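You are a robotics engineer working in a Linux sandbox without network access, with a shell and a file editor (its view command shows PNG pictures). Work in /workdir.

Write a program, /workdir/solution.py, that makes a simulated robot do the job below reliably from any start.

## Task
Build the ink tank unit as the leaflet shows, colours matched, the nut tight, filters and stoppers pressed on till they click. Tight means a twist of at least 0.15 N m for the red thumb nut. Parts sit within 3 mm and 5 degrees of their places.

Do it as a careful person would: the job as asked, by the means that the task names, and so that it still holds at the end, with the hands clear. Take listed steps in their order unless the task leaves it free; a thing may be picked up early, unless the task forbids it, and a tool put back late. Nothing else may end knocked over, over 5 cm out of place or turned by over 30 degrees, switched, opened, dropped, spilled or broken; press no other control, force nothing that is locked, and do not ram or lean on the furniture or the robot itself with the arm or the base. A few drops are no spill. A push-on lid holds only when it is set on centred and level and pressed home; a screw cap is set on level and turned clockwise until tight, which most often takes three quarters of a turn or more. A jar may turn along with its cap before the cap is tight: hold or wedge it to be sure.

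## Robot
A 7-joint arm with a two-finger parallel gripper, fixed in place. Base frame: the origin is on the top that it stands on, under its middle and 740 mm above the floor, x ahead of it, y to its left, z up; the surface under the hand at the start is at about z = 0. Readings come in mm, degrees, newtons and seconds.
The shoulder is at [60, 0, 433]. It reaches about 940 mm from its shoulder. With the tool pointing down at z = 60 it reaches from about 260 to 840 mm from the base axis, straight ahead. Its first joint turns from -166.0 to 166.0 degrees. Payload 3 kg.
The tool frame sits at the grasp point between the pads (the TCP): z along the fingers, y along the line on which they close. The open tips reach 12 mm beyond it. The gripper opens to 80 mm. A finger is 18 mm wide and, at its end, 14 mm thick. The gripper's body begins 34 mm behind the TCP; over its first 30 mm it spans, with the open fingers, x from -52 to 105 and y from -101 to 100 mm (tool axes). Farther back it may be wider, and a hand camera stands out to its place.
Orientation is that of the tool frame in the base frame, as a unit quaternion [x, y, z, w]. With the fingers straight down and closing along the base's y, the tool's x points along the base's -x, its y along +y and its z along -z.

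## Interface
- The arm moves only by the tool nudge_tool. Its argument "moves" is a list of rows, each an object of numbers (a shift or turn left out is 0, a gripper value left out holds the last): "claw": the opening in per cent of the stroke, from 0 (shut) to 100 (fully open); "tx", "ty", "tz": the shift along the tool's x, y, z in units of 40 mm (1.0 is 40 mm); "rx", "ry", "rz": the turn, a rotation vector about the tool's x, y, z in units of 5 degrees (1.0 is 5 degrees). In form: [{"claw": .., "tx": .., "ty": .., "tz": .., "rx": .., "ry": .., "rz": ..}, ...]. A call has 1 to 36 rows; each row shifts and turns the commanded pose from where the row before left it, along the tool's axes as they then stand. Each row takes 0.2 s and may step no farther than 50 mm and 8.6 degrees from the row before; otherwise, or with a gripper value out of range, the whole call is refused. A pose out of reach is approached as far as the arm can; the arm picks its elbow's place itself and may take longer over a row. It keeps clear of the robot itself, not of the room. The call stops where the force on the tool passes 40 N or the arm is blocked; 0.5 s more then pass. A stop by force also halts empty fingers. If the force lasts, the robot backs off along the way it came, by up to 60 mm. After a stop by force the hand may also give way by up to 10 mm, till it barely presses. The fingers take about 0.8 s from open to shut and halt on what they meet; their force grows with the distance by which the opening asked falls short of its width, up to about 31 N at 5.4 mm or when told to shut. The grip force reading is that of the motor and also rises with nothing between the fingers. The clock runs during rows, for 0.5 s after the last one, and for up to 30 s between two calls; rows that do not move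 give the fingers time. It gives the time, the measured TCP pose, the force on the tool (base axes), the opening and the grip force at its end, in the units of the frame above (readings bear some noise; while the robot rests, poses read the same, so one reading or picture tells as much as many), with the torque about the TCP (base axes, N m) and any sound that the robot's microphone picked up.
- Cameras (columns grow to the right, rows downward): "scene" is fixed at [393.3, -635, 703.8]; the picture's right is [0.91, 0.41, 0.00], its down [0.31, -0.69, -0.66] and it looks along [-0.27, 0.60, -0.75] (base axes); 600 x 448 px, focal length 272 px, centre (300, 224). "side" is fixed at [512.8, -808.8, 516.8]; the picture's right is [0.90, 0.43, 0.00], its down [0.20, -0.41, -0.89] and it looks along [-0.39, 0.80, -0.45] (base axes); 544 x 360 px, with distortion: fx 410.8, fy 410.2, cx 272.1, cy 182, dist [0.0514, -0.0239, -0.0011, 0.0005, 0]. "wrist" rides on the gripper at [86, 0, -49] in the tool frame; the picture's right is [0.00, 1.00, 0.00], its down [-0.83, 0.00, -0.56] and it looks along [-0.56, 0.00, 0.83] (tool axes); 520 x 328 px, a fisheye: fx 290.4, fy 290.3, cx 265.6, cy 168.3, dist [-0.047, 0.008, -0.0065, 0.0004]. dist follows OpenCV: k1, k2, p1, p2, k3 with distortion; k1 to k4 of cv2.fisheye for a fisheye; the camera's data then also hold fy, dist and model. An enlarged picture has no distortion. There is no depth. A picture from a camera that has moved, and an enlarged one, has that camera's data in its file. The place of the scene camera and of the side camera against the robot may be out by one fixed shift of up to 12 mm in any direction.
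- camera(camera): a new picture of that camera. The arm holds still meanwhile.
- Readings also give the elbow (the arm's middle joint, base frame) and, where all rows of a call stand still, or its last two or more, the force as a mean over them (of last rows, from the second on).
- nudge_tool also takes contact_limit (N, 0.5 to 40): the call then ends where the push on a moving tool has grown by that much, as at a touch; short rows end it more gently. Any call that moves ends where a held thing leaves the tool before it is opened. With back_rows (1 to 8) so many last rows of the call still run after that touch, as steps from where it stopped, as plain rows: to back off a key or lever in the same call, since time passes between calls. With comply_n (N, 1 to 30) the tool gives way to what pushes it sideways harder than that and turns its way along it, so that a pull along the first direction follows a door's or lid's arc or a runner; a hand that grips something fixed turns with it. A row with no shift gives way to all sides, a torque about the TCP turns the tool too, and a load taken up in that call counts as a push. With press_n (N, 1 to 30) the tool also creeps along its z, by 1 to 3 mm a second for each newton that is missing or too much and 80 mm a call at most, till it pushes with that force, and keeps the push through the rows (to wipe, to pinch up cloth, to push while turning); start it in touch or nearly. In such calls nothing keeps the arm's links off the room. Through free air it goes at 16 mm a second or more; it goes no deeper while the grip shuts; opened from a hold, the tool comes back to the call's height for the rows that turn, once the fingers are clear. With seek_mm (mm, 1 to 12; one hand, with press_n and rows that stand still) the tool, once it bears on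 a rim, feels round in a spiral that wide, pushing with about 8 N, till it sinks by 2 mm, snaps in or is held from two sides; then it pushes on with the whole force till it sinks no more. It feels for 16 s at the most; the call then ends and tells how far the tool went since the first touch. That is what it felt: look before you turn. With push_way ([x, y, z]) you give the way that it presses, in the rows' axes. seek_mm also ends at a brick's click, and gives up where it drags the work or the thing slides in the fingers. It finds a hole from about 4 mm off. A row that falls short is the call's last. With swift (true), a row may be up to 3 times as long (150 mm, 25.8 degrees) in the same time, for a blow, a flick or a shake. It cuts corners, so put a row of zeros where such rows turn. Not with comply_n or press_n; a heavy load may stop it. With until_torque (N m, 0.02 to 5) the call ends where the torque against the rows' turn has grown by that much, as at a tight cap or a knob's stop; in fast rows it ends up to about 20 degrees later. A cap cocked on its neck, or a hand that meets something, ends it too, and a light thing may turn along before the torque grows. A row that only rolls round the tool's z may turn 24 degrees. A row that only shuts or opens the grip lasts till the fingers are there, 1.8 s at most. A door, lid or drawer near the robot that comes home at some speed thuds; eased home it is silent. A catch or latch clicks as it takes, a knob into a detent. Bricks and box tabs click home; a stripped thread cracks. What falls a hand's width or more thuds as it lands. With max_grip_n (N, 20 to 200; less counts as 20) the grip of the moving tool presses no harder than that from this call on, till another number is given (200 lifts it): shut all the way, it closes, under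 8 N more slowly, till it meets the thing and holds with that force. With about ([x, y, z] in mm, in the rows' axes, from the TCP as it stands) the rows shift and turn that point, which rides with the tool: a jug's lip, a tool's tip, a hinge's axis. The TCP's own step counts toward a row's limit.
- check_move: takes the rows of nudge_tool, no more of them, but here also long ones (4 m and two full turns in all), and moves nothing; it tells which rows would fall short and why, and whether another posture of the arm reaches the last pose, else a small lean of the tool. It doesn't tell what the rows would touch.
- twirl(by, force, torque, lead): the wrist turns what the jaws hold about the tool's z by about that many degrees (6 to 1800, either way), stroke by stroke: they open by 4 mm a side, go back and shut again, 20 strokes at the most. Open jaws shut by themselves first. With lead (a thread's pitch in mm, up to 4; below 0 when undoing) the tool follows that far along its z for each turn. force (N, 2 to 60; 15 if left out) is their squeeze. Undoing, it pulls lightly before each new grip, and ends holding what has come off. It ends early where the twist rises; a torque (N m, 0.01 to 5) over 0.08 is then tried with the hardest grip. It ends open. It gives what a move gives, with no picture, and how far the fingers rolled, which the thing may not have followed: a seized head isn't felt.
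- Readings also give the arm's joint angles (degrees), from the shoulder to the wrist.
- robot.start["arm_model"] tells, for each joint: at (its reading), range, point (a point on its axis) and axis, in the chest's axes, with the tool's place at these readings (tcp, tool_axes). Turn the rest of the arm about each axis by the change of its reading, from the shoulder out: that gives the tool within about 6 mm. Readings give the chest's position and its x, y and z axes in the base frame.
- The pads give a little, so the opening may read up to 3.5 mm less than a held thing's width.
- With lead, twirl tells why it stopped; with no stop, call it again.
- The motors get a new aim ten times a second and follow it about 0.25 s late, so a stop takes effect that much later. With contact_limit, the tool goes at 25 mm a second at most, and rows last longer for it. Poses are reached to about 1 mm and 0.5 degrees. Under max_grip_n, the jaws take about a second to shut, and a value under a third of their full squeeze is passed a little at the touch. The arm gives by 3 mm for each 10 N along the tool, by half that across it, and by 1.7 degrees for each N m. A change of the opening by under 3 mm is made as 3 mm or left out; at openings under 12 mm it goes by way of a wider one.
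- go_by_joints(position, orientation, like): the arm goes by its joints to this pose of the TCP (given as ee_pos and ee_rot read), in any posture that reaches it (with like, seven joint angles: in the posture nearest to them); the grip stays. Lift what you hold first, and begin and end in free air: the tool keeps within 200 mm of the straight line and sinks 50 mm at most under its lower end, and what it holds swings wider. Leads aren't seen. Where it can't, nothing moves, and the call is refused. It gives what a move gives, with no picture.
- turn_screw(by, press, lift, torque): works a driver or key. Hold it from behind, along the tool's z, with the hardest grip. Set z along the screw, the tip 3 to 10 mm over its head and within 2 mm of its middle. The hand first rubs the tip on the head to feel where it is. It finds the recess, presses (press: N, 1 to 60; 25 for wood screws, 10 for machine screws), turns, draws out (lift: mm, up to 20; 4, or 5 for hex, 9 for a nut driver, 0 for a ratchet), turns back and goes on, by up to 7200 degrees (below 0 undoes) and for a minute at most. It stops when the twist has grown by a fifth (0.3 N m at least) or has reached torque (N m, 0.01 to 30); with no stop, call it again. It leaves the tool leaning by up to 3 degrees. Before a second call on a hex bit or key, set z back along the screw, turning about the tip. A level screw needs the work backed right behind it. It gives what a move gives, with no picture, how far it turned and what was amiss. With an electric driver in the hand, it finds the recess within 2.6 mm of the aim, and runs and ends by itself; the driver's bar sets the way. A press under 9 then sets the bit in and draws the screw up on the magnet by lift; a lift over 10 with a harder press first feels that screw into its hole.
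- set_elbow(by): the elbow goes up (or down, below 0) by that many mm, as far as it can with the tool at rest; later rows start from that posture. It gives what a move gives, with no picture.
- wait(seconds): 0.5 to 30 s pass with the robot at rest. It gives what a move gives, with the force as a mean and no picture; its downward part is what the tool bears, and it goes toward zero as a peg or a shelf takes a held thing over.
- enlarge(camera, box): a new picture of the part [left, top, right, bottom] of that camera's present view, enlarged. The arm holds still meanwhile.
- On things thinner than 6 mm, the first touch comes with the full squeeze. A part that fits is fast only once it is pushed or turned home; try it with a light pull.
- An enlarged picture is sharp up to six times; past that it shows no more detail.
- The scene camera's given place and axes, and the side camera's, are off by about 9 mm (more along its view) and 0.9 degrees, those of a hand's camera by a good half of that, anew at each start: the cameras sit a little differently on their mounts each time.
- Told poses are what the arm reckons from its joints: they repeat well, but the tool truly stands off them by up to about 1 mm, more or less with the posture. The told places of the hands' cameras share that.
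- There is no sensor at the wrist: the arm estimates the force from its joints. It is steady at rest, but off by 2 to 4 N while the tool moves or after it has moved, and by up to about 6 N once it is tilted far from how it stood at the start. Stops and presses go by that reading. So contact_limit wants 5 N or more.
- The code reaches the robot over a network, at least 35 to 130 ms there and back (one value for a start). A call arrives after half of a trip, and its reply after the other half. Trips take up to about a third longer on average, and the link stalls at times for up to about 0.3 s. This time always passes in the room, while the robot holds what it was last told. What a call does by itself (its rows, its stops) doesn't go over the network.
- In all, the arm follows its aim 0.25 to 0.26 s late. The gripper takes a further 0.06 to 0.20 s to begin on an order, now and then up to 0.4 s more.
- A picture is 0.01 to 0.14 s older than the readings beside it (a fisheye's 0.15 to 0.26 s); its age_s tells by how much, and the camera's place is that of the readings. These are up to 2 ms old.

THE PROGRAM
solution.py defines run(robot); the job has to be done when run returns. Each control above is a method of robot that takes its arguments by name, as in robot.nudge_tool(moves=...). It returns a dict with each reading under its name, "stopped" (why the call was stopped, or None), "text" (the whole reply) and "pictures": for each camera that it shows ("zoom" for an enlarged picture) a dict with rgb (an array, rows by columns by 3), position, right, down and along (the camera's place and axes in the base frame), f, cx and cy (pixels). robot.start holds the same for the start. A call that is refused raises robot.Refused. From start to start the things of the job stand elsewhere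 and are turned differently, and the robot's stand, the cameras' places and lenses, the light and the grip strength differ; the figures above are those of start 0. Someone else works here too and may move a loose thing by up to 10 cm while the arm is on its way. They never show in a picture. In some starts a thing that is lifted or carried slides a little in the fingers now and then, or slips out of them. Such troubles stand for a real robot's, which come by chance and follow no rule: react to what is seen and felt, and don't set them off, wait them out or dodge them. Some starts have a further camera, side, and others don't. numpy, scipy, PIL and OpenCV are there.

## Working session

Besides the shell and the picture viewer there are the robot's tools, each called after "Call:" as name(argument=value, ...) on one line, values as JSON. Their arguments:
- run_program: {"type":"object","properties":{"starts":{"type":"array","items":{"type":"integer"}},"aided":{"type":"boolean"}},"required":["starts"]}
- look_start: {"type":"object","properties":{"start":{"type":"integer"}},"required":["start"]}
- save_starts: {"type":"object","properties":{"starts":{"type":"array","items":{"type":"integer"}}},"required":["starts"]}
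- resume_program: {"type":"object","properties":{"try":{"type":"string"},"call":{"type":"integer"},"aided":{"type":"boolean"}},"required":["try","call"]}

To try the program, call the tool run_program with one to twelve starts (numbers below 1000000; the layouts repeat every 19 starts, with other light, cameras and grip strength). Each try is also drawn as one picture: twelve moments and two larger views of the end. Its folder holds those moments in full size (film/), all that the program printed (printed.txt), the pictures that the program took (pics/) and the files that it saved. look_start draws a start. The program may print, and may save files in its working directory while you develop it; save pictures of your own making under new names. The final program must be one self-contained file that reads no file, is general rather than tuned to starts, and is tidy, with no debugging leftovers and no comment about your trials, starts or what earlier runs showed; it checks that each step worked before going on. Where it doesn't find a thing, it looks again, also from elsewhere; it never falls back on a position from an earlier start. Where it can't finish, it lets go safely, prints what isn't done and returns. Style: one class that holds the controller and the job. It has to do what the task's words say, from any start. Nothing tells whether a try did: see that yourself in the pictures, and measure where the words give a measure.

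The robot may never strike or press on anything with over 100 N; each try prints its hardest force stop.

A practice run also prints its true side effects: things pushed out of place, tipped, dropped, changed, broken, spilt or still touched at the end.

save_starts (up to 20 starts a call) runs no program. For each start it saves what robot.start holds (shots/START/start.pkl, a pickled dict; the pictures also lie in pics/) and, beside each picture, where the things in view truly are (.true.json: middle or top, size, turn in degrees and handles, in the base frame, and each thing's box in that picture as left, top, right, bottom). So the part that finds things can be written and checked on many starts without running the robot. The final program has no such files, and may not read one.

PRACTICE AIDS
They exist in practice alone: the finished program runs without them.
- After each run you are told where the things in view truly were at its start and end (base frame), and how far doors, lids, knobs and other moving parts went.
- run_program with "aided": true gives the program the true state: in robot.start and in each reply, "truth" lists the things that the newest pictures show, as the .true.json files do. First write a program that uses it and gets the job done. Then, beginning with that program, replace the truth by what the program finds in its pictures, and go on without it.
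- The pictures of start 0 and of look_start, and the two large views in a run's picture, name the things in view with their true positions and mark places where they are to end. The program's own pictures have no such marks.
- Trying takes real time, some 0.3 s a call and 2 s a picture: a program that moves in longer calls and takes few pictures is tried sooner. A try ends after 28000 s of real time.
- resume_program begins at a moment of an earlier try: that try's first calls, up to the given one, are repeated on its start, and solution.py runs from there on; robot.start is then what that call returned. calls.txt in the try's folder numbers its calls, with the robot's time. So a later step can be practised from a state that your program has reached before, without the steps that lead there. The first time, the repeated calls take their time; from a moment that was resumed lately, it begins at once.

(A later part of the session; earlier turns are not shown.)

```bash
cd /workdir && ls && cat mk.sh && wc -l src/* && cat src/a_head* src/b_shapes*
```

```text
__pycache__
dev
mk.sh
pics
runs
shots
solution.py
src
start0
truth.py
#!/bin/bash
cd /workdir; cat src/[a-y]_*.py "$@" > solution.py; python3 -m py_compile solution.py
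   206 src/a_head.py
   230 src/b_shapes.py
   304 src/c_motion.py
    48 src/d_look.py
   247 src/e_sight.py
   171 src/f_find.py
   286 src/g_plan.py
   374 src/h_job.py
  1866 total
"""Builds the ink tank unit: tanks, clamp bar, thumb nut, air filters, stoppers.

Lengths are in mm, angles in degrees, poses are 4 x 4 matrices in the base frame.
"""
from contextlib import suppress
from functools import lru_cache
from itertools import compress, islice, product
from types import SimpleNamespace

import cv2
import numpy as np
from scipy.spatial import ConvexHull
from scipy.spatial.transform import Rotation

COLOURS = ("cyan", "magenta", "yellow", "black")
HUES = {"magenta": -4.0, "red": 38.0, "wood": 66.0, "lit wood": 66.0, "yellow": 85.0, "cyan": 217.0}

# The unit, in the holder's frame: x along the row of bays, y to the back, z up from the table.
BAY_X = dict(zip(COLOURS, (-77.8, -32.0, 32.0, 77.8)))
BAY_HALF, BAY_WALL, BAY_FLOOR, BAY_RIM = (20.5, 25.6), (2.5, 2.9), 10.0, 33.5
POST_TOP, STUD_TOP, THREAD_PITCH = 80.5, 105.0, 1.0
TANK_HALF, TANK_HEIGHT, TANK_ROUND, PORT_HEIGHT = (20.0, 25.0), 75.0, 2.0, 8.0
PORT_Y = {"stopper": -16.0, "filter": 16.0}
BAR_HALF, BAR_HOLE = (100.0, 6.5, 5.0), 3.7
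LEAFLET_WIDTH, LEAFLET_RUN, LEAFLET_TOP, LEAFLET_DEPTH = 420.0, 135.0, 265.0, 193.0
TABLE, CUPBOARD = 0.3, 760.0

# The trays: the tanks' tray has two rests for the bar, the fittings' rack has rings and pegs (radius, top, y).
TRAY_HALF, TRAY_RIM, TRAY_FLOOR, RIM_TOP, WOOD_TOP = (144.8, 154.8), 4.6, 6.3, 10.3, 14.3
BAR_RESTS, REST_HALF = ((-20.0, 40.0), (-20.0, -80.0)), (18.0, 5.0)
RACK_ROWS, RACK_X = ((10.0, WOOD_TOP, -100.0), (2.5, 12.3, -35.0)), (-90.0, -30.0, 30.0, 90.0)

# Turned parts, from their lower end up: radius, foot, top, chamfer at the foot and at the top.
TURNED = {
    "stopper": ((4.7, 0.0, 6.5, 1.2, 0.0), (8.0, 6.5, 19.5, 0.3, 1.5)),
    "filter": ((6.2, 0.0, 9.0, 0.5, 0.0), (8.5, 9.0, 19.0, 1.0, 1.0), (2.8, 19.0, 25.0, 0.0, 0.3)),
    "nut": ((12.3, 0.0, 15.0, 0.6, 0.6),),
}
MIDDLE = {"stopper": 11.0, "filter": 13.0, "nut": 7.5, "tank": 37.5, "holder": 15.0,
          "bar": 0.0, "leaflet": 0.0, "fingers": 0.0, "tray": 10.0, "rack": 10.0}

# For the search in pictures: its steps for each kind of thing, and the points that it goes by if not the middle.
GRAIN = {"stopper": 2.0, "filter": 2.0, "nut": 2.5, "bar": 3.0, "holder": 3.0, "tank": 4.0,
         "leaflet": 10.0, "fingers": 1.5, "tray": 3.0, "rack": 3.0}
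YAW_STEP = {"bar": 3, "leaflet": 3, "holder": 4, "tank": 15}
ANCHOR = {"holder": (BAY_X["magenta"], -36.0, 9.8), "leaflet": (0.0, 0.0, 0.0)}

# For a close look at each kind of thing: the camera's distance and the picture's span.
CLOSE_UP = {"stopper": (210, 90), "filter": (210, 90), "nut": (210, 90), "tank": (250, 170), "bar": (270, 270),
            "holder": (300, 290)}
# The share of an outline that must show for a thing to count as seen.
SEEN = 0.5

# For each kind of part: the heights along it at which the pads may take it, how far above its seat
# it first meets the unit, and the height above its seat from which it is sighted in.
GRIP_AT = {"stopper": (13, 15, 17, 19), "filter": (14, 16, 18, 20), "nut": (11.3,), "tank": (66, 71), "bar": (1,)}
ENTRY = {"stopper": 6.5, "filter": 8.0, "nut": 10.0, "tank": 23.5, "bar": 20.0}
HOVER = {"stopper": 35.0, "filter": 35.0, "nut": 40.0, "tank": 100.0, "bar": 55.0}

# Where the whole unit is taken to slide it: the bays' cross walls, else the stud or the nut (width, heights).
WALL_X, STUD_HANDLE, NUT_HANDLE = (54.9, 99.5), (6.0, (97, 105, 109)), (26.0, (106, 109))
# How far a tray may be slid from its place to make room for the hand.
TRAY_PLAY = 38.0

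# Pushes in newtons, and the nut's twist in newton metres.
TOUCH, DRAG, TIGHT = 7.0, 25.0, 0.25
PRESS = {"stopper": 28.0, "filter": 28.0, "nut": 6.0, "tank": 12.0, "bar": 10.0}

# How many goes a part gets (one that ends in a slip counts a fifth), and how many may fail in a row.
MOST_TRIES, MOST_TROUBLES = 12, 25

# The hand, in the tool's frame.
PAD_Z, PAD_HALF, FINGER_TIP, CAMERA_SLANT = 3.3, (8.7, 8.0), 11.8, 34.0
PITCHES = (-26, -14, 0, 14, 28, 38, 44, 48, 52)
SLACK, RELEASE, APPROACH, SIGHT_GAP = 8.0, 4.0, 40.0, 40.0


def pose(shift=(0, 0, 0), turn=(0, 0, 0)):
    """A pose from a shift and a rotation vector."""
    matrix = np.eye(4)
    matrix[:3, :3] = Rotation.from_rotvec(turn, degrees=True).as_matrix()
    matrix[:3, 3] = shift
    return matrix


def turn_of(matrix):
    """The rotation vector of a pose or of a stack of poses."""
    return Rotation.from_matrix(matrix[..., :3, :3]).as_rotvec(degrees=True)


def carry(matrix, points):
    """Points given in a pose's frame, in the frame that the pose is given in."""
    return np.asarray(points, float) @ matrix[:3, :3].T + matrix[:3, 3]


def unit(vector):
    vector = np.asarray(vector, float)
    return vector / (np.linalg.norm(vector, axis=-1, keepdims=True) + 1e-12)


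def heading(vector):
    return np.degrees(np.arctan2(vector[1], vector[0]))


def raised(matrix, by):
    return pose((0, 0, by)) @ matrix


def backed(tool, by):
    return tool @ pose((0, 0, -by))


def lean_of(grip):
    """How far from straight down the tool points when the part that it holds stands upright."""
    return np.degrees(np.arccos(np.clip(-grip[2, 2], -1, 1)))


def swung(matrix, start, end, about):
    """The pose turned about a point by the least turn that takes one direction to another."""
    axis = np.cross(start, end)
    angle = np.degrees(np.arctan2(np.linalg.norm(axis), np.dot(start, end)))
    return pose(about, angle * unit(axis)) @ pose(-np.asarray(about)) @ matrix


def spun(matrix, step):
    """The pose turned about its own z by all multiples of the step."""
    return np.array([matrix @ pose(turn=(0, 0, angle)) for angle in range(0, 360, step)])


def hand_pose(place, yaw, pitch=0.0, roll=0.0):
    """The tool pointing down with its camera trailing the heading yaw; pitch raises the camera, roll is about the heading."""
    return pose(place, (0, 0, yaw)) @ pose(turn=(roll, 0, 0)) @ pose(turn=(0, 180 + pitch, 0))


def on_tray(frame, point, margin=0.0):
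    return np.all(np.abs(carry(np.linalg.inv(frame), point)[:2]) < np.add(TRAY_HALF, margin))


def turns(axis, angles):
    """Rotation matrices about one axis, for an array of angles."""
    skew, angles = np.cross(np.eye(3), axis), np.radians(angles)[..., None, None]
    return np.eye(3) + np.sin(angles) * skew + (1 - np.cos(angles)) * (skew @ skew)


def turned(matrices, vectors):
    return (matrices @ np.asarray(vectors)[..., None])[..., 0]


def angle_about(axis, start, end):
    """The turn about the axis that takes start towards end."""
    return np.degrees(np.arctan2(np.cross(start, end) @ axis, np.sum(start * end, -1) - (start @ axis) * (end @ axis)))


def two_angles(outer, inner, start, end, branch):
    """The turns about two square axes that take start to end (nan: none); branch is 1 or -1."""
    a, b = (end @ outer)[..., None], (start @ inner)[..., None]
    left = np.sum(start * start, -1, keepdims=True) - a * a - b * b
    between = a * outer + b * inner + branch * np.sqrt(np.where(left < -0.01, np.nan, np.abs(left))) * np.cross(outer, inner)
    return angle_about(outer, between, end), angle_about(inner, start, between)


def box(low, high, frame=None, pad=0.0):
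    """A box as its middle's pose and its half sizes."""
    low, high = np.array(low, float), np.array(high, float)
    middle = pose((low + high) / 2)
    return (middle if frame is None else frame @ middle), np.abs(high - low) / 2 + pad


def drum(radius, foot, top, frame, pad=0.0, sides=8):
    """Boxes that together make a prism round a cylinder."""
    x, y = (radius + pad) * np.array((1, np.tan(np.pi / sides)))
    return [box((-x, -y, foot - pad), (x, y, top + pad), frame @ pose(turn=(0, 0, 360 * side / sides)))
            for side in range(sides // 2)]


def corners(boxes):
    signs = np.array([(x, y, z) for x in (-1, 1) for y in (-1, 1) for z in (-1, 1)])
    return np.vstack([carry(frame, signs * half) for frame, half in boxes])


def box_gaps(frames, halves, others, most=40.0):
    """Least gap, up to `most`, between each of N sets of moving boxes and the other boxes."""
    gaps = np.full(len(frames), most)
    if not others or not len(frames):
        return gaps
    if len(frames) > 32:
        return np.concatenate([box_gaps(part, halves, others, most) for part in np.array_split(frames, 2)])
    fixed, sizes = np.array([b[0] for b in others]), np.array([b[1] for b in others])
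    spans = np.einsum("naij,aj->nai", np.abs(frames[..., :3, :3]), halves) + most
    extents = np.einsum("bij,bj->bi", np.abs(fixed[:, :3, :3]), sizes)
    middles = frames[..., :3, 3]
    near = np.all((fixed[:, :3, 3] - extents < (middles + spans).max(axis=(0, 1)))
                  & (fixed[:, :3, 3] + extents > (middles - spans).min(axis=(0, 1))), axis=1)
    fixed, sizes, extents = fixed[near], sizes[near], extents[near]
    offset = middles[:, :, None] - fixed[:, :3, 3]
    n, a, b = np.nonzero(np.all(np.abs(offset) < spans[:, :, None] + extents, axis=3))
    offset = np.einsum("pji,pj->pi", fixed[b, :3, :3], offset[n, a, b])
    own = np.einsum("pji,pjk->pki", fixed[b, :3, :3], frames[n, a, :3, :3])
    square = np.broadcast_to(np.eye(3), own.shape)
    crossed = np.cross(square[:, :, None], own[:, None]).reshape(-1, 9, 3)
    axes = unit(np.concatenate([square, own, crossed], axis=1))
    apart = (np.abs(axes @ offset[..., None]) - np.abs(axes) @ sizes[b][..., None]
             - np.abs(axes @ own.transpose(0, 2, 1)) @ halves[a][..., None])[..., 0]
    apart[np.linalg.norm(axes, axis=2) < 0.5] = -np.inf
    np.minimum.at(gaps, n, apart.max(axis=1, initial=-np.inf))
    return gaps


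def hidden(eye, points, boxes):
    """Which points lie in or behind one of the boxes, seen from the eye."""
    if len(points) > 500:
        return np.concatenate([hidden(eye, part, boxes) for part in np.array_split(points, 2)])
    frames, halves = np.array([b[0] for b in boxes]), np.array([b[1] for b in boxes])
    start = np.einsum("bji,bj->bi", frames[:, :3, :3], eye - frames[:, :3, 3])[:, None]
    rays = (points - eye) @ frames[:, :3, :3] + 1e-9
    low, high = (-halves[:, None] - start) / rays, (halves[:, None] - start) / rays
    enter, leave = np.minimum(low, high).max(axis=2), np.maximum(low, high).min(axis=2)
    return np.any((0 < enter) & (enter < np.minimum(leave, 1)), axis=0)


def pierced(eye, points, planes, depth):
    """Which rays from the eye through the points enter a convex solid before `depth` times their length."""
    rates = (points - eye) @ planes[:, :3].T + 1e-9
    cuts = -(planes[:, :3] @ eye + planes[:, 3] + 0.1) / rates
    return np.where(rates < 0, cuts, 0).max(axis=1) < np.where(rates > 0, cuts, depth).min(axis=1).clip(max=depth)


def ring(radius, height, y=0.0):
    angles = np.radians(np.arange(0, 360, 15))
    return np.column_stack([radius * np.cos(angles), y + radius * np.sin(angles), np.full(24, height)])


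@lru_cache(maxsize=None)
def skin_of(kind):
    """Points all over a turned part."""
    return np.vstack([ring(radius, height) for radius, foot, top, _, _ in TURNED[kind] for height in np.linspace(foot, top, 9)])


def on_axis(heights):
    return [(0, 0, height) for height in heights]


def solid(tone, points):
    """A convex piece of a thing that shows in a tone."""
    points = np.array(list(points), float)
    return SimpleNamespace(tone=tone, points=points, planes=np.unique(ConvexHull(points).equations.round(5), axis=0))


def patch(tone, points, facing):
    """A flat piece that shows from one side."""
    return SimpleNamespace(tone=tone, points=np.array(list(points), float), planes=None, facing=unit(facing))


def lathed(tone, radius, foot, top, lower=0.0, upper=0.0, y=0.0):
    return solid(tone, np.vstack([ring(radius - lower, foot, y), ring(radius, foot + lower, y),
                                  ring(radius, top - upper, y), ring(radius - upper, top, y)]))


def rounded(tone, half, height, radius):
    """A block with rounded edges."""
    signs = np.array(list(product((-1, 1), repeat=3)))
    core = signs * (np.array((*half, height / 2)) - radius) + (0, 0, height / 2)
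    return solid(tone, (core[:, None] + signs[:, None] * radius * unit(signs[1:] > 0)).reshape(-1, 3))


def woodwork(kind):
    """A tray's wooden blocks, by two corners each, and its wooden cylinders, as x, y, radius and top."""
    (x, y), rests = TRAY_HALF, BAR_RESTS * (kind == "tray")
    blocks = [((side * x, -y, 0), (side * (x - TRAY_RIM), y, RIM_TOP)) for side in (-1, 1)]
    blocks += [((-x, side * y, 0), (x, side * (y - TRAY_RIM), RIM_TOP)) for side in (-1, 1)]
    blocks += [((*np.subtract(rest, REST_HALF), 0), (*np.add(rest, REST_HALF), WOOD_TOP)) for rest in rests]
    return blocks, [(x, y, radius, top) for x in RACK_X * (kind == "rack") for radius, top, y in RACK_ROWS]


@lru_cache(maxsize=None)
def pieces(kind, colour):
    """What a thing looks like."""
    up, front = (0, 0, 1), (0, -1, 0)
    if kind == "nut":
        return [lathed(colour, *TURNED[kind][0]), patch("dark", ring(3, 15), up), patch("dark", ring(3, 0), (0, 0, -1))]
    if kind in TURNED:
        tones = ("white", colour, "white") if kind == "filter" else (colour, colour)
        return [lathed(tone, *part) for tone, part in zip(tones, TURNED[kind])]
    if kind == "bar":
        x, y, z = BAR_HALF
        return [patch("white", product((0.5 - x, x - 0.5), (0.1 - y, y - 0.1), [z]), up), patch("dark", ring(BAR_HOLE, z), up)]
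    if kind == "fingers":
        x, back, tip, inner = 8.65, -4.5, 10.7, SIGHT_GAP / 2
        return [part for side in (-1, 1) for part in (
            patch("black", product([x], (side * inner, side * (inner + 9.33)), (back, tip)), (1, 0, 0)),
            patch("white", product([x], (side * (inner + 9.33), side * (inner + 14.2)), (back, tip)), (1, 0, 0)),
            patch("black", product((-x, x), (side * inner, side * (inner + 8.2)), [back]), (0, 0, -1)))]
    if colour == "wood":
        blocks, cylinders = woodwork(kind)
        tops = [product((low[0], high[0]), (low[1], high[1]), [high[2]]) for low, high in blocks]
        return [patch("lit wood", points, up) for points in tops + [ring(radius, top, y) + (x, 0, 0) for x, y, radius, top in cylinders]]
    if kind == "leaflet":
        edges = ((0, 2), (LEAFLET_RUN, LEAFLET_TOP))
        return [patch("white", [(side * LEAFLET_WIDTH / 2, *edge) for side in (-1, 1) for edge in edges],
                      (0, -LEAFLET_TOP, LEAFLET_RUN))]
    if kind == "tank":
        top = TANK_HEIGHT + PORT_HEIGHT
        return [rounded(colour, TANK_HALF, TANK_HEIGHT, TANK_ROUND),
                patch("edge", product(*((0.5 - half, half - 0.5) for half in TANK_HALF), [TANK_HEIGHT - 0.5]), up),
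                lathed("edge", 7.5, TANK_HEIGHT, top, 0, 0.5, PORT_Y["stopper"]),
                lathed("edge", 3.0, TANK_HEIGHT, top, 0, 0.7, PORT_Y["filter"]),
                patch("dark", ring(4.9, top, PORT_Y["stopper"]), up),
                patch("white", product((-13, 13), [-TANK_HALF[1] - 0.1], (33, 68)), front)]
    x, y = np.add(BAY_HALF, BAY_WALL)
    found = [rounded("black", (115, 45), 9.2, 1.5),
             lathed("dark", 5, 8, POST_TOP), lathed("dark", 3, POST_TOP, STUD_TOP, 0, 1)]
    for side in (-1, 1):
        ends = side * (BAY_X["yellow"] - x), side * (BAY_X["black"] + x)
        found += [solid(None, product(ends, (-y, y), (8, BAY_RIM))), patch("white", product(ends, (-y, y), [BAY_RIM]), up)]
    for tone, middle in BAY_X.items():
        found.append(patch("dark", product(middle + BAY_HALF[0] * np.array((-1, 1)), (-BAY_HALF[1], BAY_HALF[1]), [BAY_RIM]), up))
        found.append(patch(tone, product((middle - 17, middle + 17), [-y - 0.2], (16, 29)), front))
        if tone in HUES:
            found.append(patch(tone, product((middle - 17, middle + 17), (-41, -30.7), [9.8]), up))
    return found


def chroma(logs):
    """The colour of pixels, given by the logarithms of red, green and blue, as complex numbers."""
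    return logs @ np.array([0.707 + 0.408j, -0.707 + 0.408j, -0.816j], np.complex64)


def toned(logs, tone):
    """How strongly pixels show a tone."""
    if tone in HUES:
        along = chroma(logs) * np.exp(-1j * np.radians(HUES[tone])).astype(np.complex64)
        return 0.5 * (np.maximum(along.real - 2 * np.abs(along.imag), 0) + (tone == "lit wood") * toned(logs, "white"))
    return logs @ np.full(3, 1 / 3 if tone == "white" else -1 / 3, np.float32)


def eye_of(picture):
    """A picture's camera as a pose: x to the right, y down, z along the view."""
    eye = pose(picture["position"])
    eye[:3, :3] = Rotation.from_matrix(np.array([picture[key] for key in ("right", "down", "along")]).T).as_matrix()
    return eye


def project(view, points):
    """Pixels and depths of points."""
    local = (points - view.eye[:3, 3]) @ view.eye[:3, :3]
    return view.centre + view.f * local[..., :2] / np.maximum(local[..., 2:], 1), local[..., 2]


def on_plane(view, pixels, height):
    """The points at a height that pixels show."""
    rays = (pixels - view.centre) @ view.eye[:3, :2].T + view.f * view.eye[:3, 2]
    return view.eye[:3, 3] + rays * (height - view.eye[2, 3]) / np.minimum(rays[..., 2:], -1)


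def in_picture(view, pixels, margin=4):
    return np.all((pixels >= margin) & (pixels < np.array(view.logs.shape[1::-1]) - margin), axis=-1)


def outline(view, thing, frame, spacing):
    """Points on the contours that a thing shows at a pose: places, pixels, outward normals and tones."""
    eye, parts = carry(np.linalg.inv(frame), view.eye[:3, 3]), pieces(thing.kind, thing.colour)
    places, normals, tones = [np.zeros((0, 3))], [np.zeros((0, 2))], []
    for part in parts:
        if part.tone is None or part.planes is None and unit(eye - part.points.mean(axis=0)) @ part.facing < 0.17:
            continue
        pixels, depths = project(view, carry(frame, part.points))
        if depths.min() < 2:
            continue
        loop = cv2.convexHull(pixels.astype(np.float32), returnPoints=False)[:, 0]
        sides = part.points[np.roll(loop, -1)] - part.points[loop]
        lengths = np.linalg.norm(pixels[np.roll(loop, -1)] - pixels[loop], axis=1) * depths.mean() / view.f + 1e-9
        count = int(np.clip(lengths.sum() / spacing, 10, 150))
        along = (np.arange(count) + 0.5) / count * lengths.sum()
        side = np.searchsorted(np.cumsum(lengths), along)
        points = part.points[loop[side]] + sides[side] * (1 - (np.cumsum(lengths)[side] - along) / lengths[side])[:, None]
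        keep = np.ones(count, bool)
        for other in parts:
            if other is not part and other.planes is not None:
                keep &= ~pierced(eye, points, other.planes, 9.0 if other.tone == part.tone in COLOURS else 1.0)
        places.append(carry(frame, points[keep]))
        normals.append(unit(pixels[np.roll(loop, -1)] - pixels[loop])[side[keep], ::-1] * (1, -1))
        tones += [part.tone] * keep.sum()
    places = np.vstack(places)
    return SimpleNamespace(places=places, pixels=project(view, places)[0], normals=np.vstack(normals), tones=np.array(tones, str))


def contrasts(view, contour, shifts, width):
    """How well the tones inside and outside a contour agree with the picture, for each shift of it (-1 to 1)."""
    total, weight = np.zeros(len(shifts), np.float32), 1e-6
    for tone in set(contour.tones):
        key = tone, int(round(2 * np.log2(width)))
        if key not in view.blurred:
            image = toned(view.logs, tone)
            if tone in ("black", "white"):
                image = image - 1.5 * np.maximum(np.abs(chroma(view.logs)) - 0.2, 0)
            image = cv2.GaussianBlur(image, (0, 0), width / 2.5)
            view.blurred[key] = np.pad(image, 1, constant_values=np.nan)
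        image, some = view.blurred[key], contour.tones == tone
        sides = []
        for way in (-width, width):
            grid = (shifts[:, None] + contour.pixels[some] + way * contour.normals[some] + 1.5).astype(np.int32)
            sides.append(image[grid[..., 1].clip(0, image.shape[0] - 1), grid[..., 0].clip(0, image.shape[1] - 1)])
        step = np.nan_to_num(sides[0] - sides[1])
        step = np.abs(step) if tone == "edge" else step
        total += np.mean(step / (np.abs(step) + 0.1), axis=1) * np.sqrt(some.sum())
        weight += np.sqrt(some.sum())
    return total / weight


def edges(view, contour, reach):
    """For each contour point, how far out along its normal the best edge of its tone lies, and its strength (0 to 1)."""
    steps = np.arange(-np.ceil(reach) - 3, np.ceil(reach) + 3.1, 0.5)
    grid = contour.pixels[:, None] + steps[:, None] * contour.normals[:, None]
    sideways = contour.normals[:, None, ::-1] * (1.5, -1.5)
    logs = sum(cv2.remap(view.logs, (grid + way * sideways).astype(np.float32), None, cv2.INTER_LINEAR,
                         borderMode=cv2.BORDER_REPLICATE) for way in (-1, 0, 1)) / 3
    slopes, steps = np.zeros((len(grid), len(steps) - 4)), steps[2:-2]
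    for tone in set(contour.tones):
        some = contour.tones == tone
        profile = toned(logs[some], tone)
        slope = profile[:, :-4] - profile[:, 4:]
        slopes[some] = slope if tone in HUES else np.maximum(slope, -slope if tone == "edge" else -0.4 * slope)
    peaks = np.where((slopes > 0.02) & (slopes >= np.roll(slopes, 1, 1)) & (slopes > np.roll(slopes, -1, 1)), slopes, 0)
    neutral = np.isin(contour.tones, ("black", "white"))
    peaks[neutral] *= np.abs(chroma(logs[neutral, :-4])) < 0.45
    each = np.arange(len(grid))
    best = np.argmax(np.sqrt(peaks) * np.exp(-0.5 * (steps / reach) ** 2) * (np.abs(steps) <= reach), axis=1)
    changes = np.exp(logs[:, :-4]) - np.exp(logs[:, 4:])
    weights = np.maximum(np.sum(changes * changes[each, best][:, None], axis=2), 1e-6) ** 3
    weights *= np.abs(steps - steps[best, None]) <= 2.5
    return weights @ steps / weights.sum(axis=1), np.minimum(peaks[each, best] / 0.06, 1)


def best_of(fits):
    return max(fits, key=lambda fit: fit.evidence)
```

```bash
cd /workdir && cat src/c_motion* src/d_look*
```

```text
class InkUnitBuilder:
    """The controller (kinematics, planning, moves, sight) and the job."""

    def __init__(self, robot):
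        self.robot = robot
        names = [("holder", "holder", "magenta"), ("leaflet", "leaflet", None),
                 ("fittings tray", "rack", "wood"), ("tank tray", "tray", "wood")]
        names += [(f"{colour} tank", "tank", colour) for colour in COLOURS] + [("thumb nut", "nut", "red")]
        names += [(f"{colour} {kind}", kind, colour) for kind in ("filter", "stopper") for colour in COLOURS]
        self.things = {name: SimpleNamespace(name=name, kind=kind, colour=colour, pose=None, home=None, grip=None,
                                             width=None, doubt=5.0, tries=0, failed=[], begun=False, seated=False)
                       for name, kind, colour in names + [("clamp bar", "bar", None)]}
        self.holder, self.leaflet = self.things["holder"], self.things["leaflet"]
        self.trays = [thing for thing in self.things.values() if thing.colour == "wood"]
        self.held, self.clicked, self.known_ground, self.refused = None, False, None, []
        self.note(robot.start)
        self.lens = robot.start["pictures"]["wrist"]
        self.camera = np.linalg.inv(self.tool) @ eye_of(self.lens)
        self.mount = np.zeros(6)
        model = robot.start["arm_model"]
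        chest = np.array(robot.start["chest position"], float)
        self.zero, self.limits = np.array(model["at"]), np.array(model["range"])
        self.pivots, self.axes = np.array(model["point"]) + chest, unit(model["axis"])
        self.zero_tool = pose(np.array(model["tcp"]) + chest)
        self.zero_tool[:3, :3] = Rotation.from_matrix(np.array(model["tool_axes"]).T).as_matrix()

    def note(self, reply):
        """Keeps the readings of a reply. A hard knock or a loss ends whatever was being done."""
        self.tool = pose(reply["ee_pos"])
        self.tool[:3, :3] = Rotation.from_quat(reply["ee_rot"]).as_matrix()
        self.joints = np.array(reply["joint angles"], float)
        self.gap = reply["finger_gap"]
        self.clicked |= "snap" in str(reply.get("heard"))
        if "passed its limit" in str(reply.get("stopped")):
            self.holder.doubt = 5.0
        if any(words in str(reply.get("stopped")) for words in ("passed its limit", "left the tool")):
            raise RuntimeError(reply["stopped"].split(";")[0])
        return reply

    # ------------------------------------------------------------------ kinematics

    def forward(self, joints):
        """Tool poses, joint pivots and joint axes for rows of joint angles."""
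        moved = np.tile(np.eye(4), (len(joints), 1, 1))
        pivots, axes = [], []
        for angles, pivot, axis in zip((joints - self.zero).T, self.pivots, self.axes):
            pivots.append(moved[:, :3, :3] @ pivot + moved[:, :3, 3])
            axes.append(moved[:, :3, :3] @ axis)
            step = np.tile(np.eye(4), (len(joints), 1, 1))
            step[:, :3, :3] = turns(axis, angles)
            step[:, :3, 3] = pivot - step[:, :3, :3] @ pivot
            moved = moved @ step
        return moved @ self.zero_tool, np.stack(pivots, 1), np.stack(axes, 1)

    def follow(self, goals, seeds):
        """Joint angles near the seeds for tool poses, and which of the poses they reach."""
        goals = np.array(goals)
        joints = np.array(np.broadcast_to(seeds, (len(goals), 7)), float)
        for _ in range(25):
            tools, pivots, axes = self.forward(joints)
            miss = np.hstack([(goals[:, :3, 3] - tools[:, :3, 3]) / 250,
                              np.radians(turn_of(goals @ np.linalg.inv(tools)))])
            if np.abs(miss).max() < 1e-4:
                break
            jacobian = np.concatenate([np.cross(axes, tools[:, None, :3, 3] - pivots) / 250, axes], 2)
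            normal = jacobian.transpose(0, 2, 1) @ jacobian + 2e-4 * np.eye(6)
            step = np.degrees(jacobian @ np.linalg.solve(normal, miss[..., None]))[..., 0]
            joints += step / np.maximum(1, np.abs(step).max(axis=1, keepdims=True) / 15)
            joints = np.clip(joints, self.limits[:, 0] + 1, self.limits[:, 1] - 1)
        return joints, np.linalg.norm(miss, axis=1) < 0.003

    def solutions(self, goals):
        """For each tool pose a row of postures that reach it, spread over the last joint's range, with costs."""
        shoulder, elbow, wrist, flange = self.pivots[[1, 3, 5, 6]]
        axes, moved = self.axes, (np.array(goals) @ np.linalg.inv(self.zero_tool))[:, None]
        roll = np.arange(self.limits[6, 0] + 8, self.limits[6, 1] - 7, 6.0) - self.zero[6]
        turn = moved[..., :3, :3] @ turns(axes[6], -roll)
        reach = turned(moved[..., :3, :3], flange) + moved[..., :3, 3] + turned(turn, wrist - flange) - shoulder
        fore, upper = wrist - elbow, shoulder - elbow
        cosine = (fore @ fore + upper @ upper - np.sum(reach * reach, -1)) / (2 * np.linalg.norm(fore) * np.linalg.norm(upper))
        folded = angle_about(axes[3], fore, upper)
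        bend = folded - np.sign(folded) * np.degrees(np.arccos(np.where(np.abs(cosine) < 0.99, cosine, np.nan)))
        found = []
        for wrist_branch in (1, -1):
            twist, tilt = two_angles(axes[4], axes[5], -turned(np.swapaxes(turn, -1, -2), reach),
                                     turned(turns(axes[3], -bend), upper) - fore, wrist_branch)
            rest = turn @ turns(axes[5], -tilt) @ turns(axes[4], -twist) @ turns(axes[3], -bend)
            for shoulder_branch in (1, -1):
                pan, lean = two_angles(axes[0], axes[1], axes[2], turned(rest, axes[2]), shoulder_branch)
                swivel = angle_about(axes[2], axes[1], turned(turns(axes[1], -lean) @ turns(axes[0], -pan) @ rest, axes[1]))
                found.append(np.stack([pan, lean, swivel, bend, twist, tilt, roll + 0 * pan], -1))
        middle = self.limits.mean(axis=1)
        joints = (np.concatenate(found, 1) + self.zero - middle + 180) % 360 - 180 + middle
        room, aside = self.room(joints), np.abs(joints[..., 1] * np.sin(np.radians(joints[..., 2])))
        costs = (np.sum(12 / np.maximum(room, 1), -1) + (joints[..., 2] / 45) ** 2 + (joints[..., 4] / 90) ** 2 + (aside / 25) ** 2
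                 + np.maximum(-joints[..., 1] - 20, 0) / 5 + np.maximum(np.abs(joints[..., 4]) - 90, 0) / 10)
        allowed = (room.min(axis=-1) > 3.5) & (np.abs(joints[..., 2]) < 85) & (joints[..., 1] > -35) & (aside < 45)
        return joints, np.where(allowed, costs, np.inf)

    def room(self, joints):
        """How far joints are from their limits."""
        return np.minimum(joints - self.limits[:, 0], self.limits[:, 1] - joints)

    def postures(self, tools, boxes, starts=None):
        """The best posture at each tool pose, or at its start, from which the arm can come to it, and its cost."""
        low, costs = self.solutions(tools)
        high, high_costs = (low, costs) if starts is None else self.solutions(starts)
        costs = np.maximum(costs, high_costs) + np.nan_to_num(np.abs(high - low).max(axis=-1), nan=np.inf) ** 2 / 900
        for joints in self.refused:
            costs += 10 * (np.abs(high - joints)[..., :6].max(axis=-1) < 12)
        row, some = np.nonzero(costs < np.minimum(costs.min(axis=1, keepdims=True) + 2.5, 1e3))
        gaps = np.minimum(self.arm_clearance(low[row, some], boxes), self.arm_clearance(high[row, some], boxes))
        total = np.full(costs.shape, np.inf)
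        total[row, some] = np.where(gaps > 0, costs[row, some] + 10 / np.maximum(gaps, 1), np.inf)
        return high[np.arange(len(high)), total.argmin(axis=1)], total.min(axis=1)

    # ------------------------------------------------------------------ clearance

    @staticmethod
    def solids(kind, frame, pad=0.0):
        """The boxes that a thing of this kind fills; with the leaflet go the wall behind it and the cupboard above."""
        if kind in TURNED:
            return [b for radius, foot, top, _, _ in TURNED[kind] for b in drum(radius, foot, top, frame, pad)]
        if kind == "bar":
            return [box(-np.array(BAR_HALF), BAR_HALF, frame, pad)]
        if kind == "tank":
            (x, y), top = TANK_HALF, TANK_HEIGHT + PORT_HEIGHT
            return [box((-x, -y, 0), (x, y, TANK_HEIGHT), frame, pad),
                    box((-3, PORT_Y["filter"] - 3, TANK_HEIGHT), (3, PORT_Y["filter"] + 3, top), frame, pad),
                    *drum(7.5, TANK_HEIGHT, top, frame @ pose((0, PORT_Y["stopper"], 0)), pad)]
        if kind in ("tray", "rack"):
            blocks, cylinders = woodwork(kind)
            return [box(*block, frame, pad) for block in blocks] + [
                b for x, y, radius, top in cylinders for b in drum(radius, 0, top, frame @ pose((x, y, 0)), pad)]
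        if kind == "holder":
            return [box((-115, -45, 0), (115, 45, BAY_FLOOR), frame, pad),
                    box((-101, -28.5, 0), (101, 28.5, BAY_RIM), frame, pad),
                    box((-5, -5, 0), (5, 5, POST_TOP), frame, pad), box((-3, -3, 0), (3, 3, STUD_TOP), frame, pad)]
        slope = np.degrees(np.arctan2(LEAFLET_TOP, LEAFLET_RUN))
        half, length = LEAFLET_WIDTH / 2, np.hypot(LEAFLET_RUN, LEAFLET_TOP)
        return [box((-half, 0, -110), (half, length, 0), frame @ pose(turn=(slope, 0, 0)), pad + 6),
                box((-2000, LEAFLET_DEPTH - 20, -100), (2000, 1000, 2000), frame),
                box((-2000, LEAFLET_DEPTH - 400, CUPBOARD), (2000, 1000, 2000), frame)]

    def obstacles(self, *ignored):
        """The boxes of the robot's stand and of all things but the ignored and the held one."""
        column = pose(self.pivots[0] * (1, 1, 0))
        boxes = [box((-211, -141, 63), (146, 216, 101)), box((-100, -95, 100), (100, 95, 125)),
                 box((-220, 120, 100), (-120, 220, 1500)), *drum(125, 0, 62, pose()),
                 *drum(80, 100, 180, column, sides=20), *drum(94, 180, 490, column)]
        for thing in self.things.values():
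            if thing.pose is not None and thing is not self.held and all(thing is not i for i in ignored):
                boxes += self.solids(thing.kind, thing.pose, thing.doubt)
        return boxes

    def floors(self):
        """The boxes of the table and of the trays' floors."""
        return [box((-3000, -3000, -500), (3000, 3000, 0))] + [
            box((*np.negative(TRAY_HALF), -9), (*TRAY_HALF, TRAY_FLOOR - TABLE), tray.pose)
            for tray in self.trays if tray.pose is not None]

    def floor_at(self, point):
        return TRAY_FLOOR if any(tray.pose is not None and on_tray(tray.pose, point) for tray in self.trays) else TABLE

    @staticmethod
    def hand_boxes(opening, closed=None):
        """The hand's boxes, with a margin on all but the fingers, which may sweep to `closed`."""
        inner, outer = (opening if closed is None else closed) / 2, opening / 2
        boxes = [box((-19, -101, -60), (19, 101, -34), pad=2), box((-26, -101, -80), (26, 101, -48), pad=2),
                 box((-32, -104, -140), (32, 104, -66), pad=3), box((-52, -18, -76), (-20, 18, -42), pad=2),
                 box((-17, -16, -26), (17, 16, 1), pose((86, 0, -49), (0, -34, 0)), 4),
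                 box((20, -8, -100), (90, 8, -66), pad=3), box((-48, -48, -262), (48, 48, -100), pad=6)]
        for side in (1, -1):
            boxes += [box((-8.7, side * inner, -6), (8.7, side * (outer + 14.2), FINGER_TIP)),
                      box((-9.5, side * (inner + 6), -14), (9.5, side * (outer + 19), -6)),
                      box((-10.5, side * (inner + 6), -34), (10.5, side * (outer + 26), -14))]
        return boxes

    def clearance(self, tools, boxes, opening, closed=None, load=(), most=25.0):
        """Least gap between the boxes and the hand with its load, for each tool pose."""
        parts = self.hand_boxes(opening, closed) + list(load)
        frames = np.reshape(tools, (-1, 1, 4, 4)) @ np.array([part[0] for part in parts])
        return box_gaps(frames, np.array([part[1] for part in parts]), boxes, most)

    def arm_clearance(self, joints, boxes):
        """Least gap between the boxes and the forearm, which bulges to one side at the wrist, for each posture."""
        _, pivots, axes = self.forward(joints)
        frames = np.tile(np.eye(4), (len(joints), 1, 1, 1))
        frames[:, 0, :3, :3] = np.stack([np.cross(axes[:, 5], axes[:, 4]), axes[:, 5], axes[:, 4]], 2)
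        frames[:, 0, :3, 3] = pivots[:, 5] + 38 * axes[:, 5] - 75 * axes[:, 4]
        return box_gaps(frames, np.array([(52.0, 94.0, 126.0)]), boxes + self.floors(), 25.0)

    def load(self):
        """The held thing's boxes in the tool's frame."""
        return self.solids(self.held.kind, self.held.grip, 1.0) if self.held else []

    # ------------------------------------------------------------------ moves

    def rows(self, goal, step=30.0, turn=6.0, start=None):
        """Rows that lead straight to the goal."""
        change = np.linalg.inv(self.tool if start is None else start) @ goal
        shift, twist = change[:3, 3], turn_of(change)
        count = int(np.ceil(max(np.linalg.norm(shift) / step, np.linalg.norm(twist) / turn, 1e-6)))
        rows = []
        for done in range(count):
            local = pose(turn=twist * done / count)[:3, :3].T @ shift
            values = np.concatenate([local / 40, twist / 5]) / count
            rows.append(dict(zip(("tx", "ty", "tz", "rx", "ry", "rz"), values.tolist())))
        return rows

    def nudge(self, rows, **options):
        for first in range(0, len(rows), 36):
            reply = self.note(self.robot.nudge_tool(moves=rows[first:first + 36], **options))
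            if reply["stopped"]:
                break
        return reply

    def line(self, goal, step=30.0):
        """Goes straight to the goal. A second move makes up for what the arm had given under a push."""
        for _ in range(2):
            if self.nudge(self.rows(goal, step))["stopped"]:
                break
            if np.linalg.norm(self.tool[:3, 3] - goal[:3, 3]) < 4:
                return
        raise RuntimeError("the arm was held up")

    def rest(self):
        self.note(self.robot.wait(seconds=0.5))

    def set_opening(self, opening):
        self.nudge([{"claw": float(np.clip(opening / 0.8, 0, 100))}])
        if self.held is None and self.gap > opening + 5:
            self.nudge([{"claw": min((self.gap + SLACK) / 0.8, 100)}])
            raise RuntimeError("something is between the fingers")

    def go(self, joints):
        if not self.travel(joints):
            self.refused.append(joints)
            raise RuntimeError("I find no clear way for the arm")

    def path_gaps(self, stations, boxes):
        """Gaps along straight joint moves through the stations."""
        path = []
        for first, second in zip(stations, stations[1:]):
            ends = self.forward(np.array([first, second]))[0][:, :3, 3]
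            count = 3 + int(np.abs(second - first).max() / 6 + np.linalg.norm(ends[1] - ends[0]) / 20)
            path.append(np.linspace(first, second, count))
        path = np.vstack(path)
        return np.minimum(self.clearance(self.forward(path)[0], boxes, self.gap, load=self.load()),
                          self.arm_clearance(path, boxes))

    def route(self, joints):
        """Stations of a clear way by the joints from here to there, or None."""
        boxes = self.obstacles() + self.floors()
        ends = np.array([self.joints, joints])
        tools = self.forward(ends)[0]
        ways = [[]]
        for out, height in product((0, 90), (150, 200, 260, 330, 400)):
            lifts = [pose((*out * unit(tool[:2, 3] - self.pivots[0, :2]), max(0.0, height - tool[2, 3]))) @ tool for tool in tools]
            above, reached = self.follow(lifts, ends)
            for side in np.flatnonzero(~reached):
                lifts[side][:2, 3] = self.pivots[0, :2] + 450 * unit(lifts[side][:2, 3] - self.pivots[0, :2])
                above[side] = self.follow([lifts[side]], ends[side])[0][0]
            between = np.array([0, -10, 0, 145, 0, 45, 0]) + above * (1, 0, 0, 0, 0, 0, 1)
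            between[:, 0] += above[:, 2]
            ways += [[above[0]], [above[1]], list(above), [above[0], between.mean(axis=0), above[1]],
                     [above[0], *between, above[1]]]
        best, best_gap = None, 0.0
        for way in ways:
            stations = [ends[0], *way, ends[1]]
            gaps = self.path_gaps(stations, boxes)
            count = np.arange(len(gaps))
            wanted = np.minimum(np.minimum(gaps[0] - 1 + 2 * count, gaps[-1] - 1 + 2 * count[::-1]), 25)
            if np.all(gaps >= wanted):
                return stations
            least = np.min(gaps - np.minimum(wanted, min(gaps[0], gaps[-1], 9) - 1.5))
            if least > best_gap:
                best, best_gap = stations, least
        return best

    def hop(self, joints, halvings=3):
        """One straight move by the joints, made in halves if it is refused. Tells whether it got there."""
        goal = self.forward(joints[None])[0][0]
        try:
            reply = self.note(self.robot.go_by_joints(
                position=goal[:3, 3].tolist(), like=joints.tolist(),
                orientation=Rotation.from_matrix(goal[:3, :3]).as_quat().tolist()))
        except self.robot.Refused:
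            return halvings > 0 and all(self.hop(end, halvings - 1) for end in ((self.joints + joints) / 2, joints))
        if reply["stopped"]:
            raise RuntimeError("the arm was held up")
        return True

    def travel(self, joints):
        """Goes by the joints to a posture, round all known things. Tells whether it got there."""
        stations = self.route(joints)
        if stations is None:
            return False
        for first, second in zip(stations, stations[1:]):
            hops = int(np.ceil(np.max((np.abs(second - first) - 0.5) / (50, 50, 50, 50, 50, 50, 100 if self.held else 400))))
            if not all(self.hop(end) for end in np.linspace(first, second, hops + 1)[1:]):
                return False
        return True

    # ------------------------------------------------------------------ pictures

    def look(self, target, span):
        """An enlarged picture from the hand's camera that covers `span` round the target."""
        self.rest()
        lens, local = self.lens, carry(np.linalg.inv(self.tool @ self.misfit() @ self.camera), target)
        angle = np.arctan2(np.linalg.norm(local[:2]), local[2])
        radius = lens["f"] * angle * (1 + np.dot(lens["dist"], angle ** np.arange(2, 9, 2)))
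        size = np.array(lens["rgb"].shape[1::-1])
        half = np.clip(lens["f"] * np.arctan2(span / 2, np.linalg.norm(local)), size[0] / 12, size[1] / 2)
        middle = np.clip((lens["cx"], lens["cy"]) + radius * unit(local[:2]), half, size - half)
        window = [int(round(value)) for value in (*(middle - half), *(middle + half))]
        picture = self.robot.enlarge(camera="wrist", box=window)["pictures"]["zoom"]
        hand = [(self.tool @ frame, half + 1) for frame, half in self.hand_boxes(self.gap)[-6:] + self.load()]
        logs = np.log(cv2.GaussianBlur(picture["rgb"].astype(np.float32), (0, 0), 0.8) + 12)
        return self.settle_eye(SimpleNamespace(logs=logs, blurred={}, told=eye_of(picture), tool=self.tool, hand=hand,
                                               f=picture["f"], centre=np.array((picture["cx"], picture["cy"])) - 0.5))

    def face(self, target, distance, slants, unlike=(), ignored=(), towards=None):
        """Takes the camera to a clear view of the target, at one of the slants from the vertical.

        Each slant comes with how far above the picture's middle the target is to lie; a held part hides the middle.
        It shuns the lines of sight of the views `unlike` and favours the heading `towards`. Tells whether it got there.
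        """
        tools, eyes = [], []
        for yaw, (slant, aside) in product(range(0, 360, 20), slants):
            aside = 20 if self.held else aside
            tool = hand_pose((0, 0, 0), yaw, CAMERA_SLANT - slant - aside)
            eye = tool @ self.misfit() @ self.camera @ pose(turn=(aside, 0, 0))
            tools.append(pose(target - carry(eye, (0, 0, distance))) @ tool)
            eyes.append(target - distance * eye[:3, 2])
        tools, boxes = np.array(tools), self.obstacles()
        sights = unit(target - np.array(eyes))
        joints, costs = self.postures(tools, boxes)
        costs += np.abs(joints - self.joints) @ (2, 1, 1, 1, 1, 1, 0.5) / 100
        costs[self.clearance(tools, boxes + self.floors(), self.gap, load=self.load()) < 15] = np.inf
        around, screens = target + 10 * np.array([(0, 0, 0), (1, 0, 0), (-1, 0, 0), (0, 1, 0), (0, -1, 0)]), self.obstacles(*ignored)
        costs += [20 * hidden(eye, around, screens).mean() for eye in eyes]
        for view in unlike:
            apart = np.degrees(np.arccos(np.clip(sights @ unit(target - view.told[:3, 3]), -1, 1)))
            costs += np.maximum(45 - apart, 0) / 3
        if towards is not None:
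            costs += 6 * (1 - unit(sights[:, :2]) @ unit(towards[:2]))
        if any(costs[index] < np.inf and self.travel(joints[index]) for index in np.argsort(costs)[:6]):
            return True
        flatter = [(slant + 10, aside) for slant, aside in slants if slant < 50]
        return bool(flatter) and self.face(target, distance + 15, flatter, unlike, ignored, towards)
```

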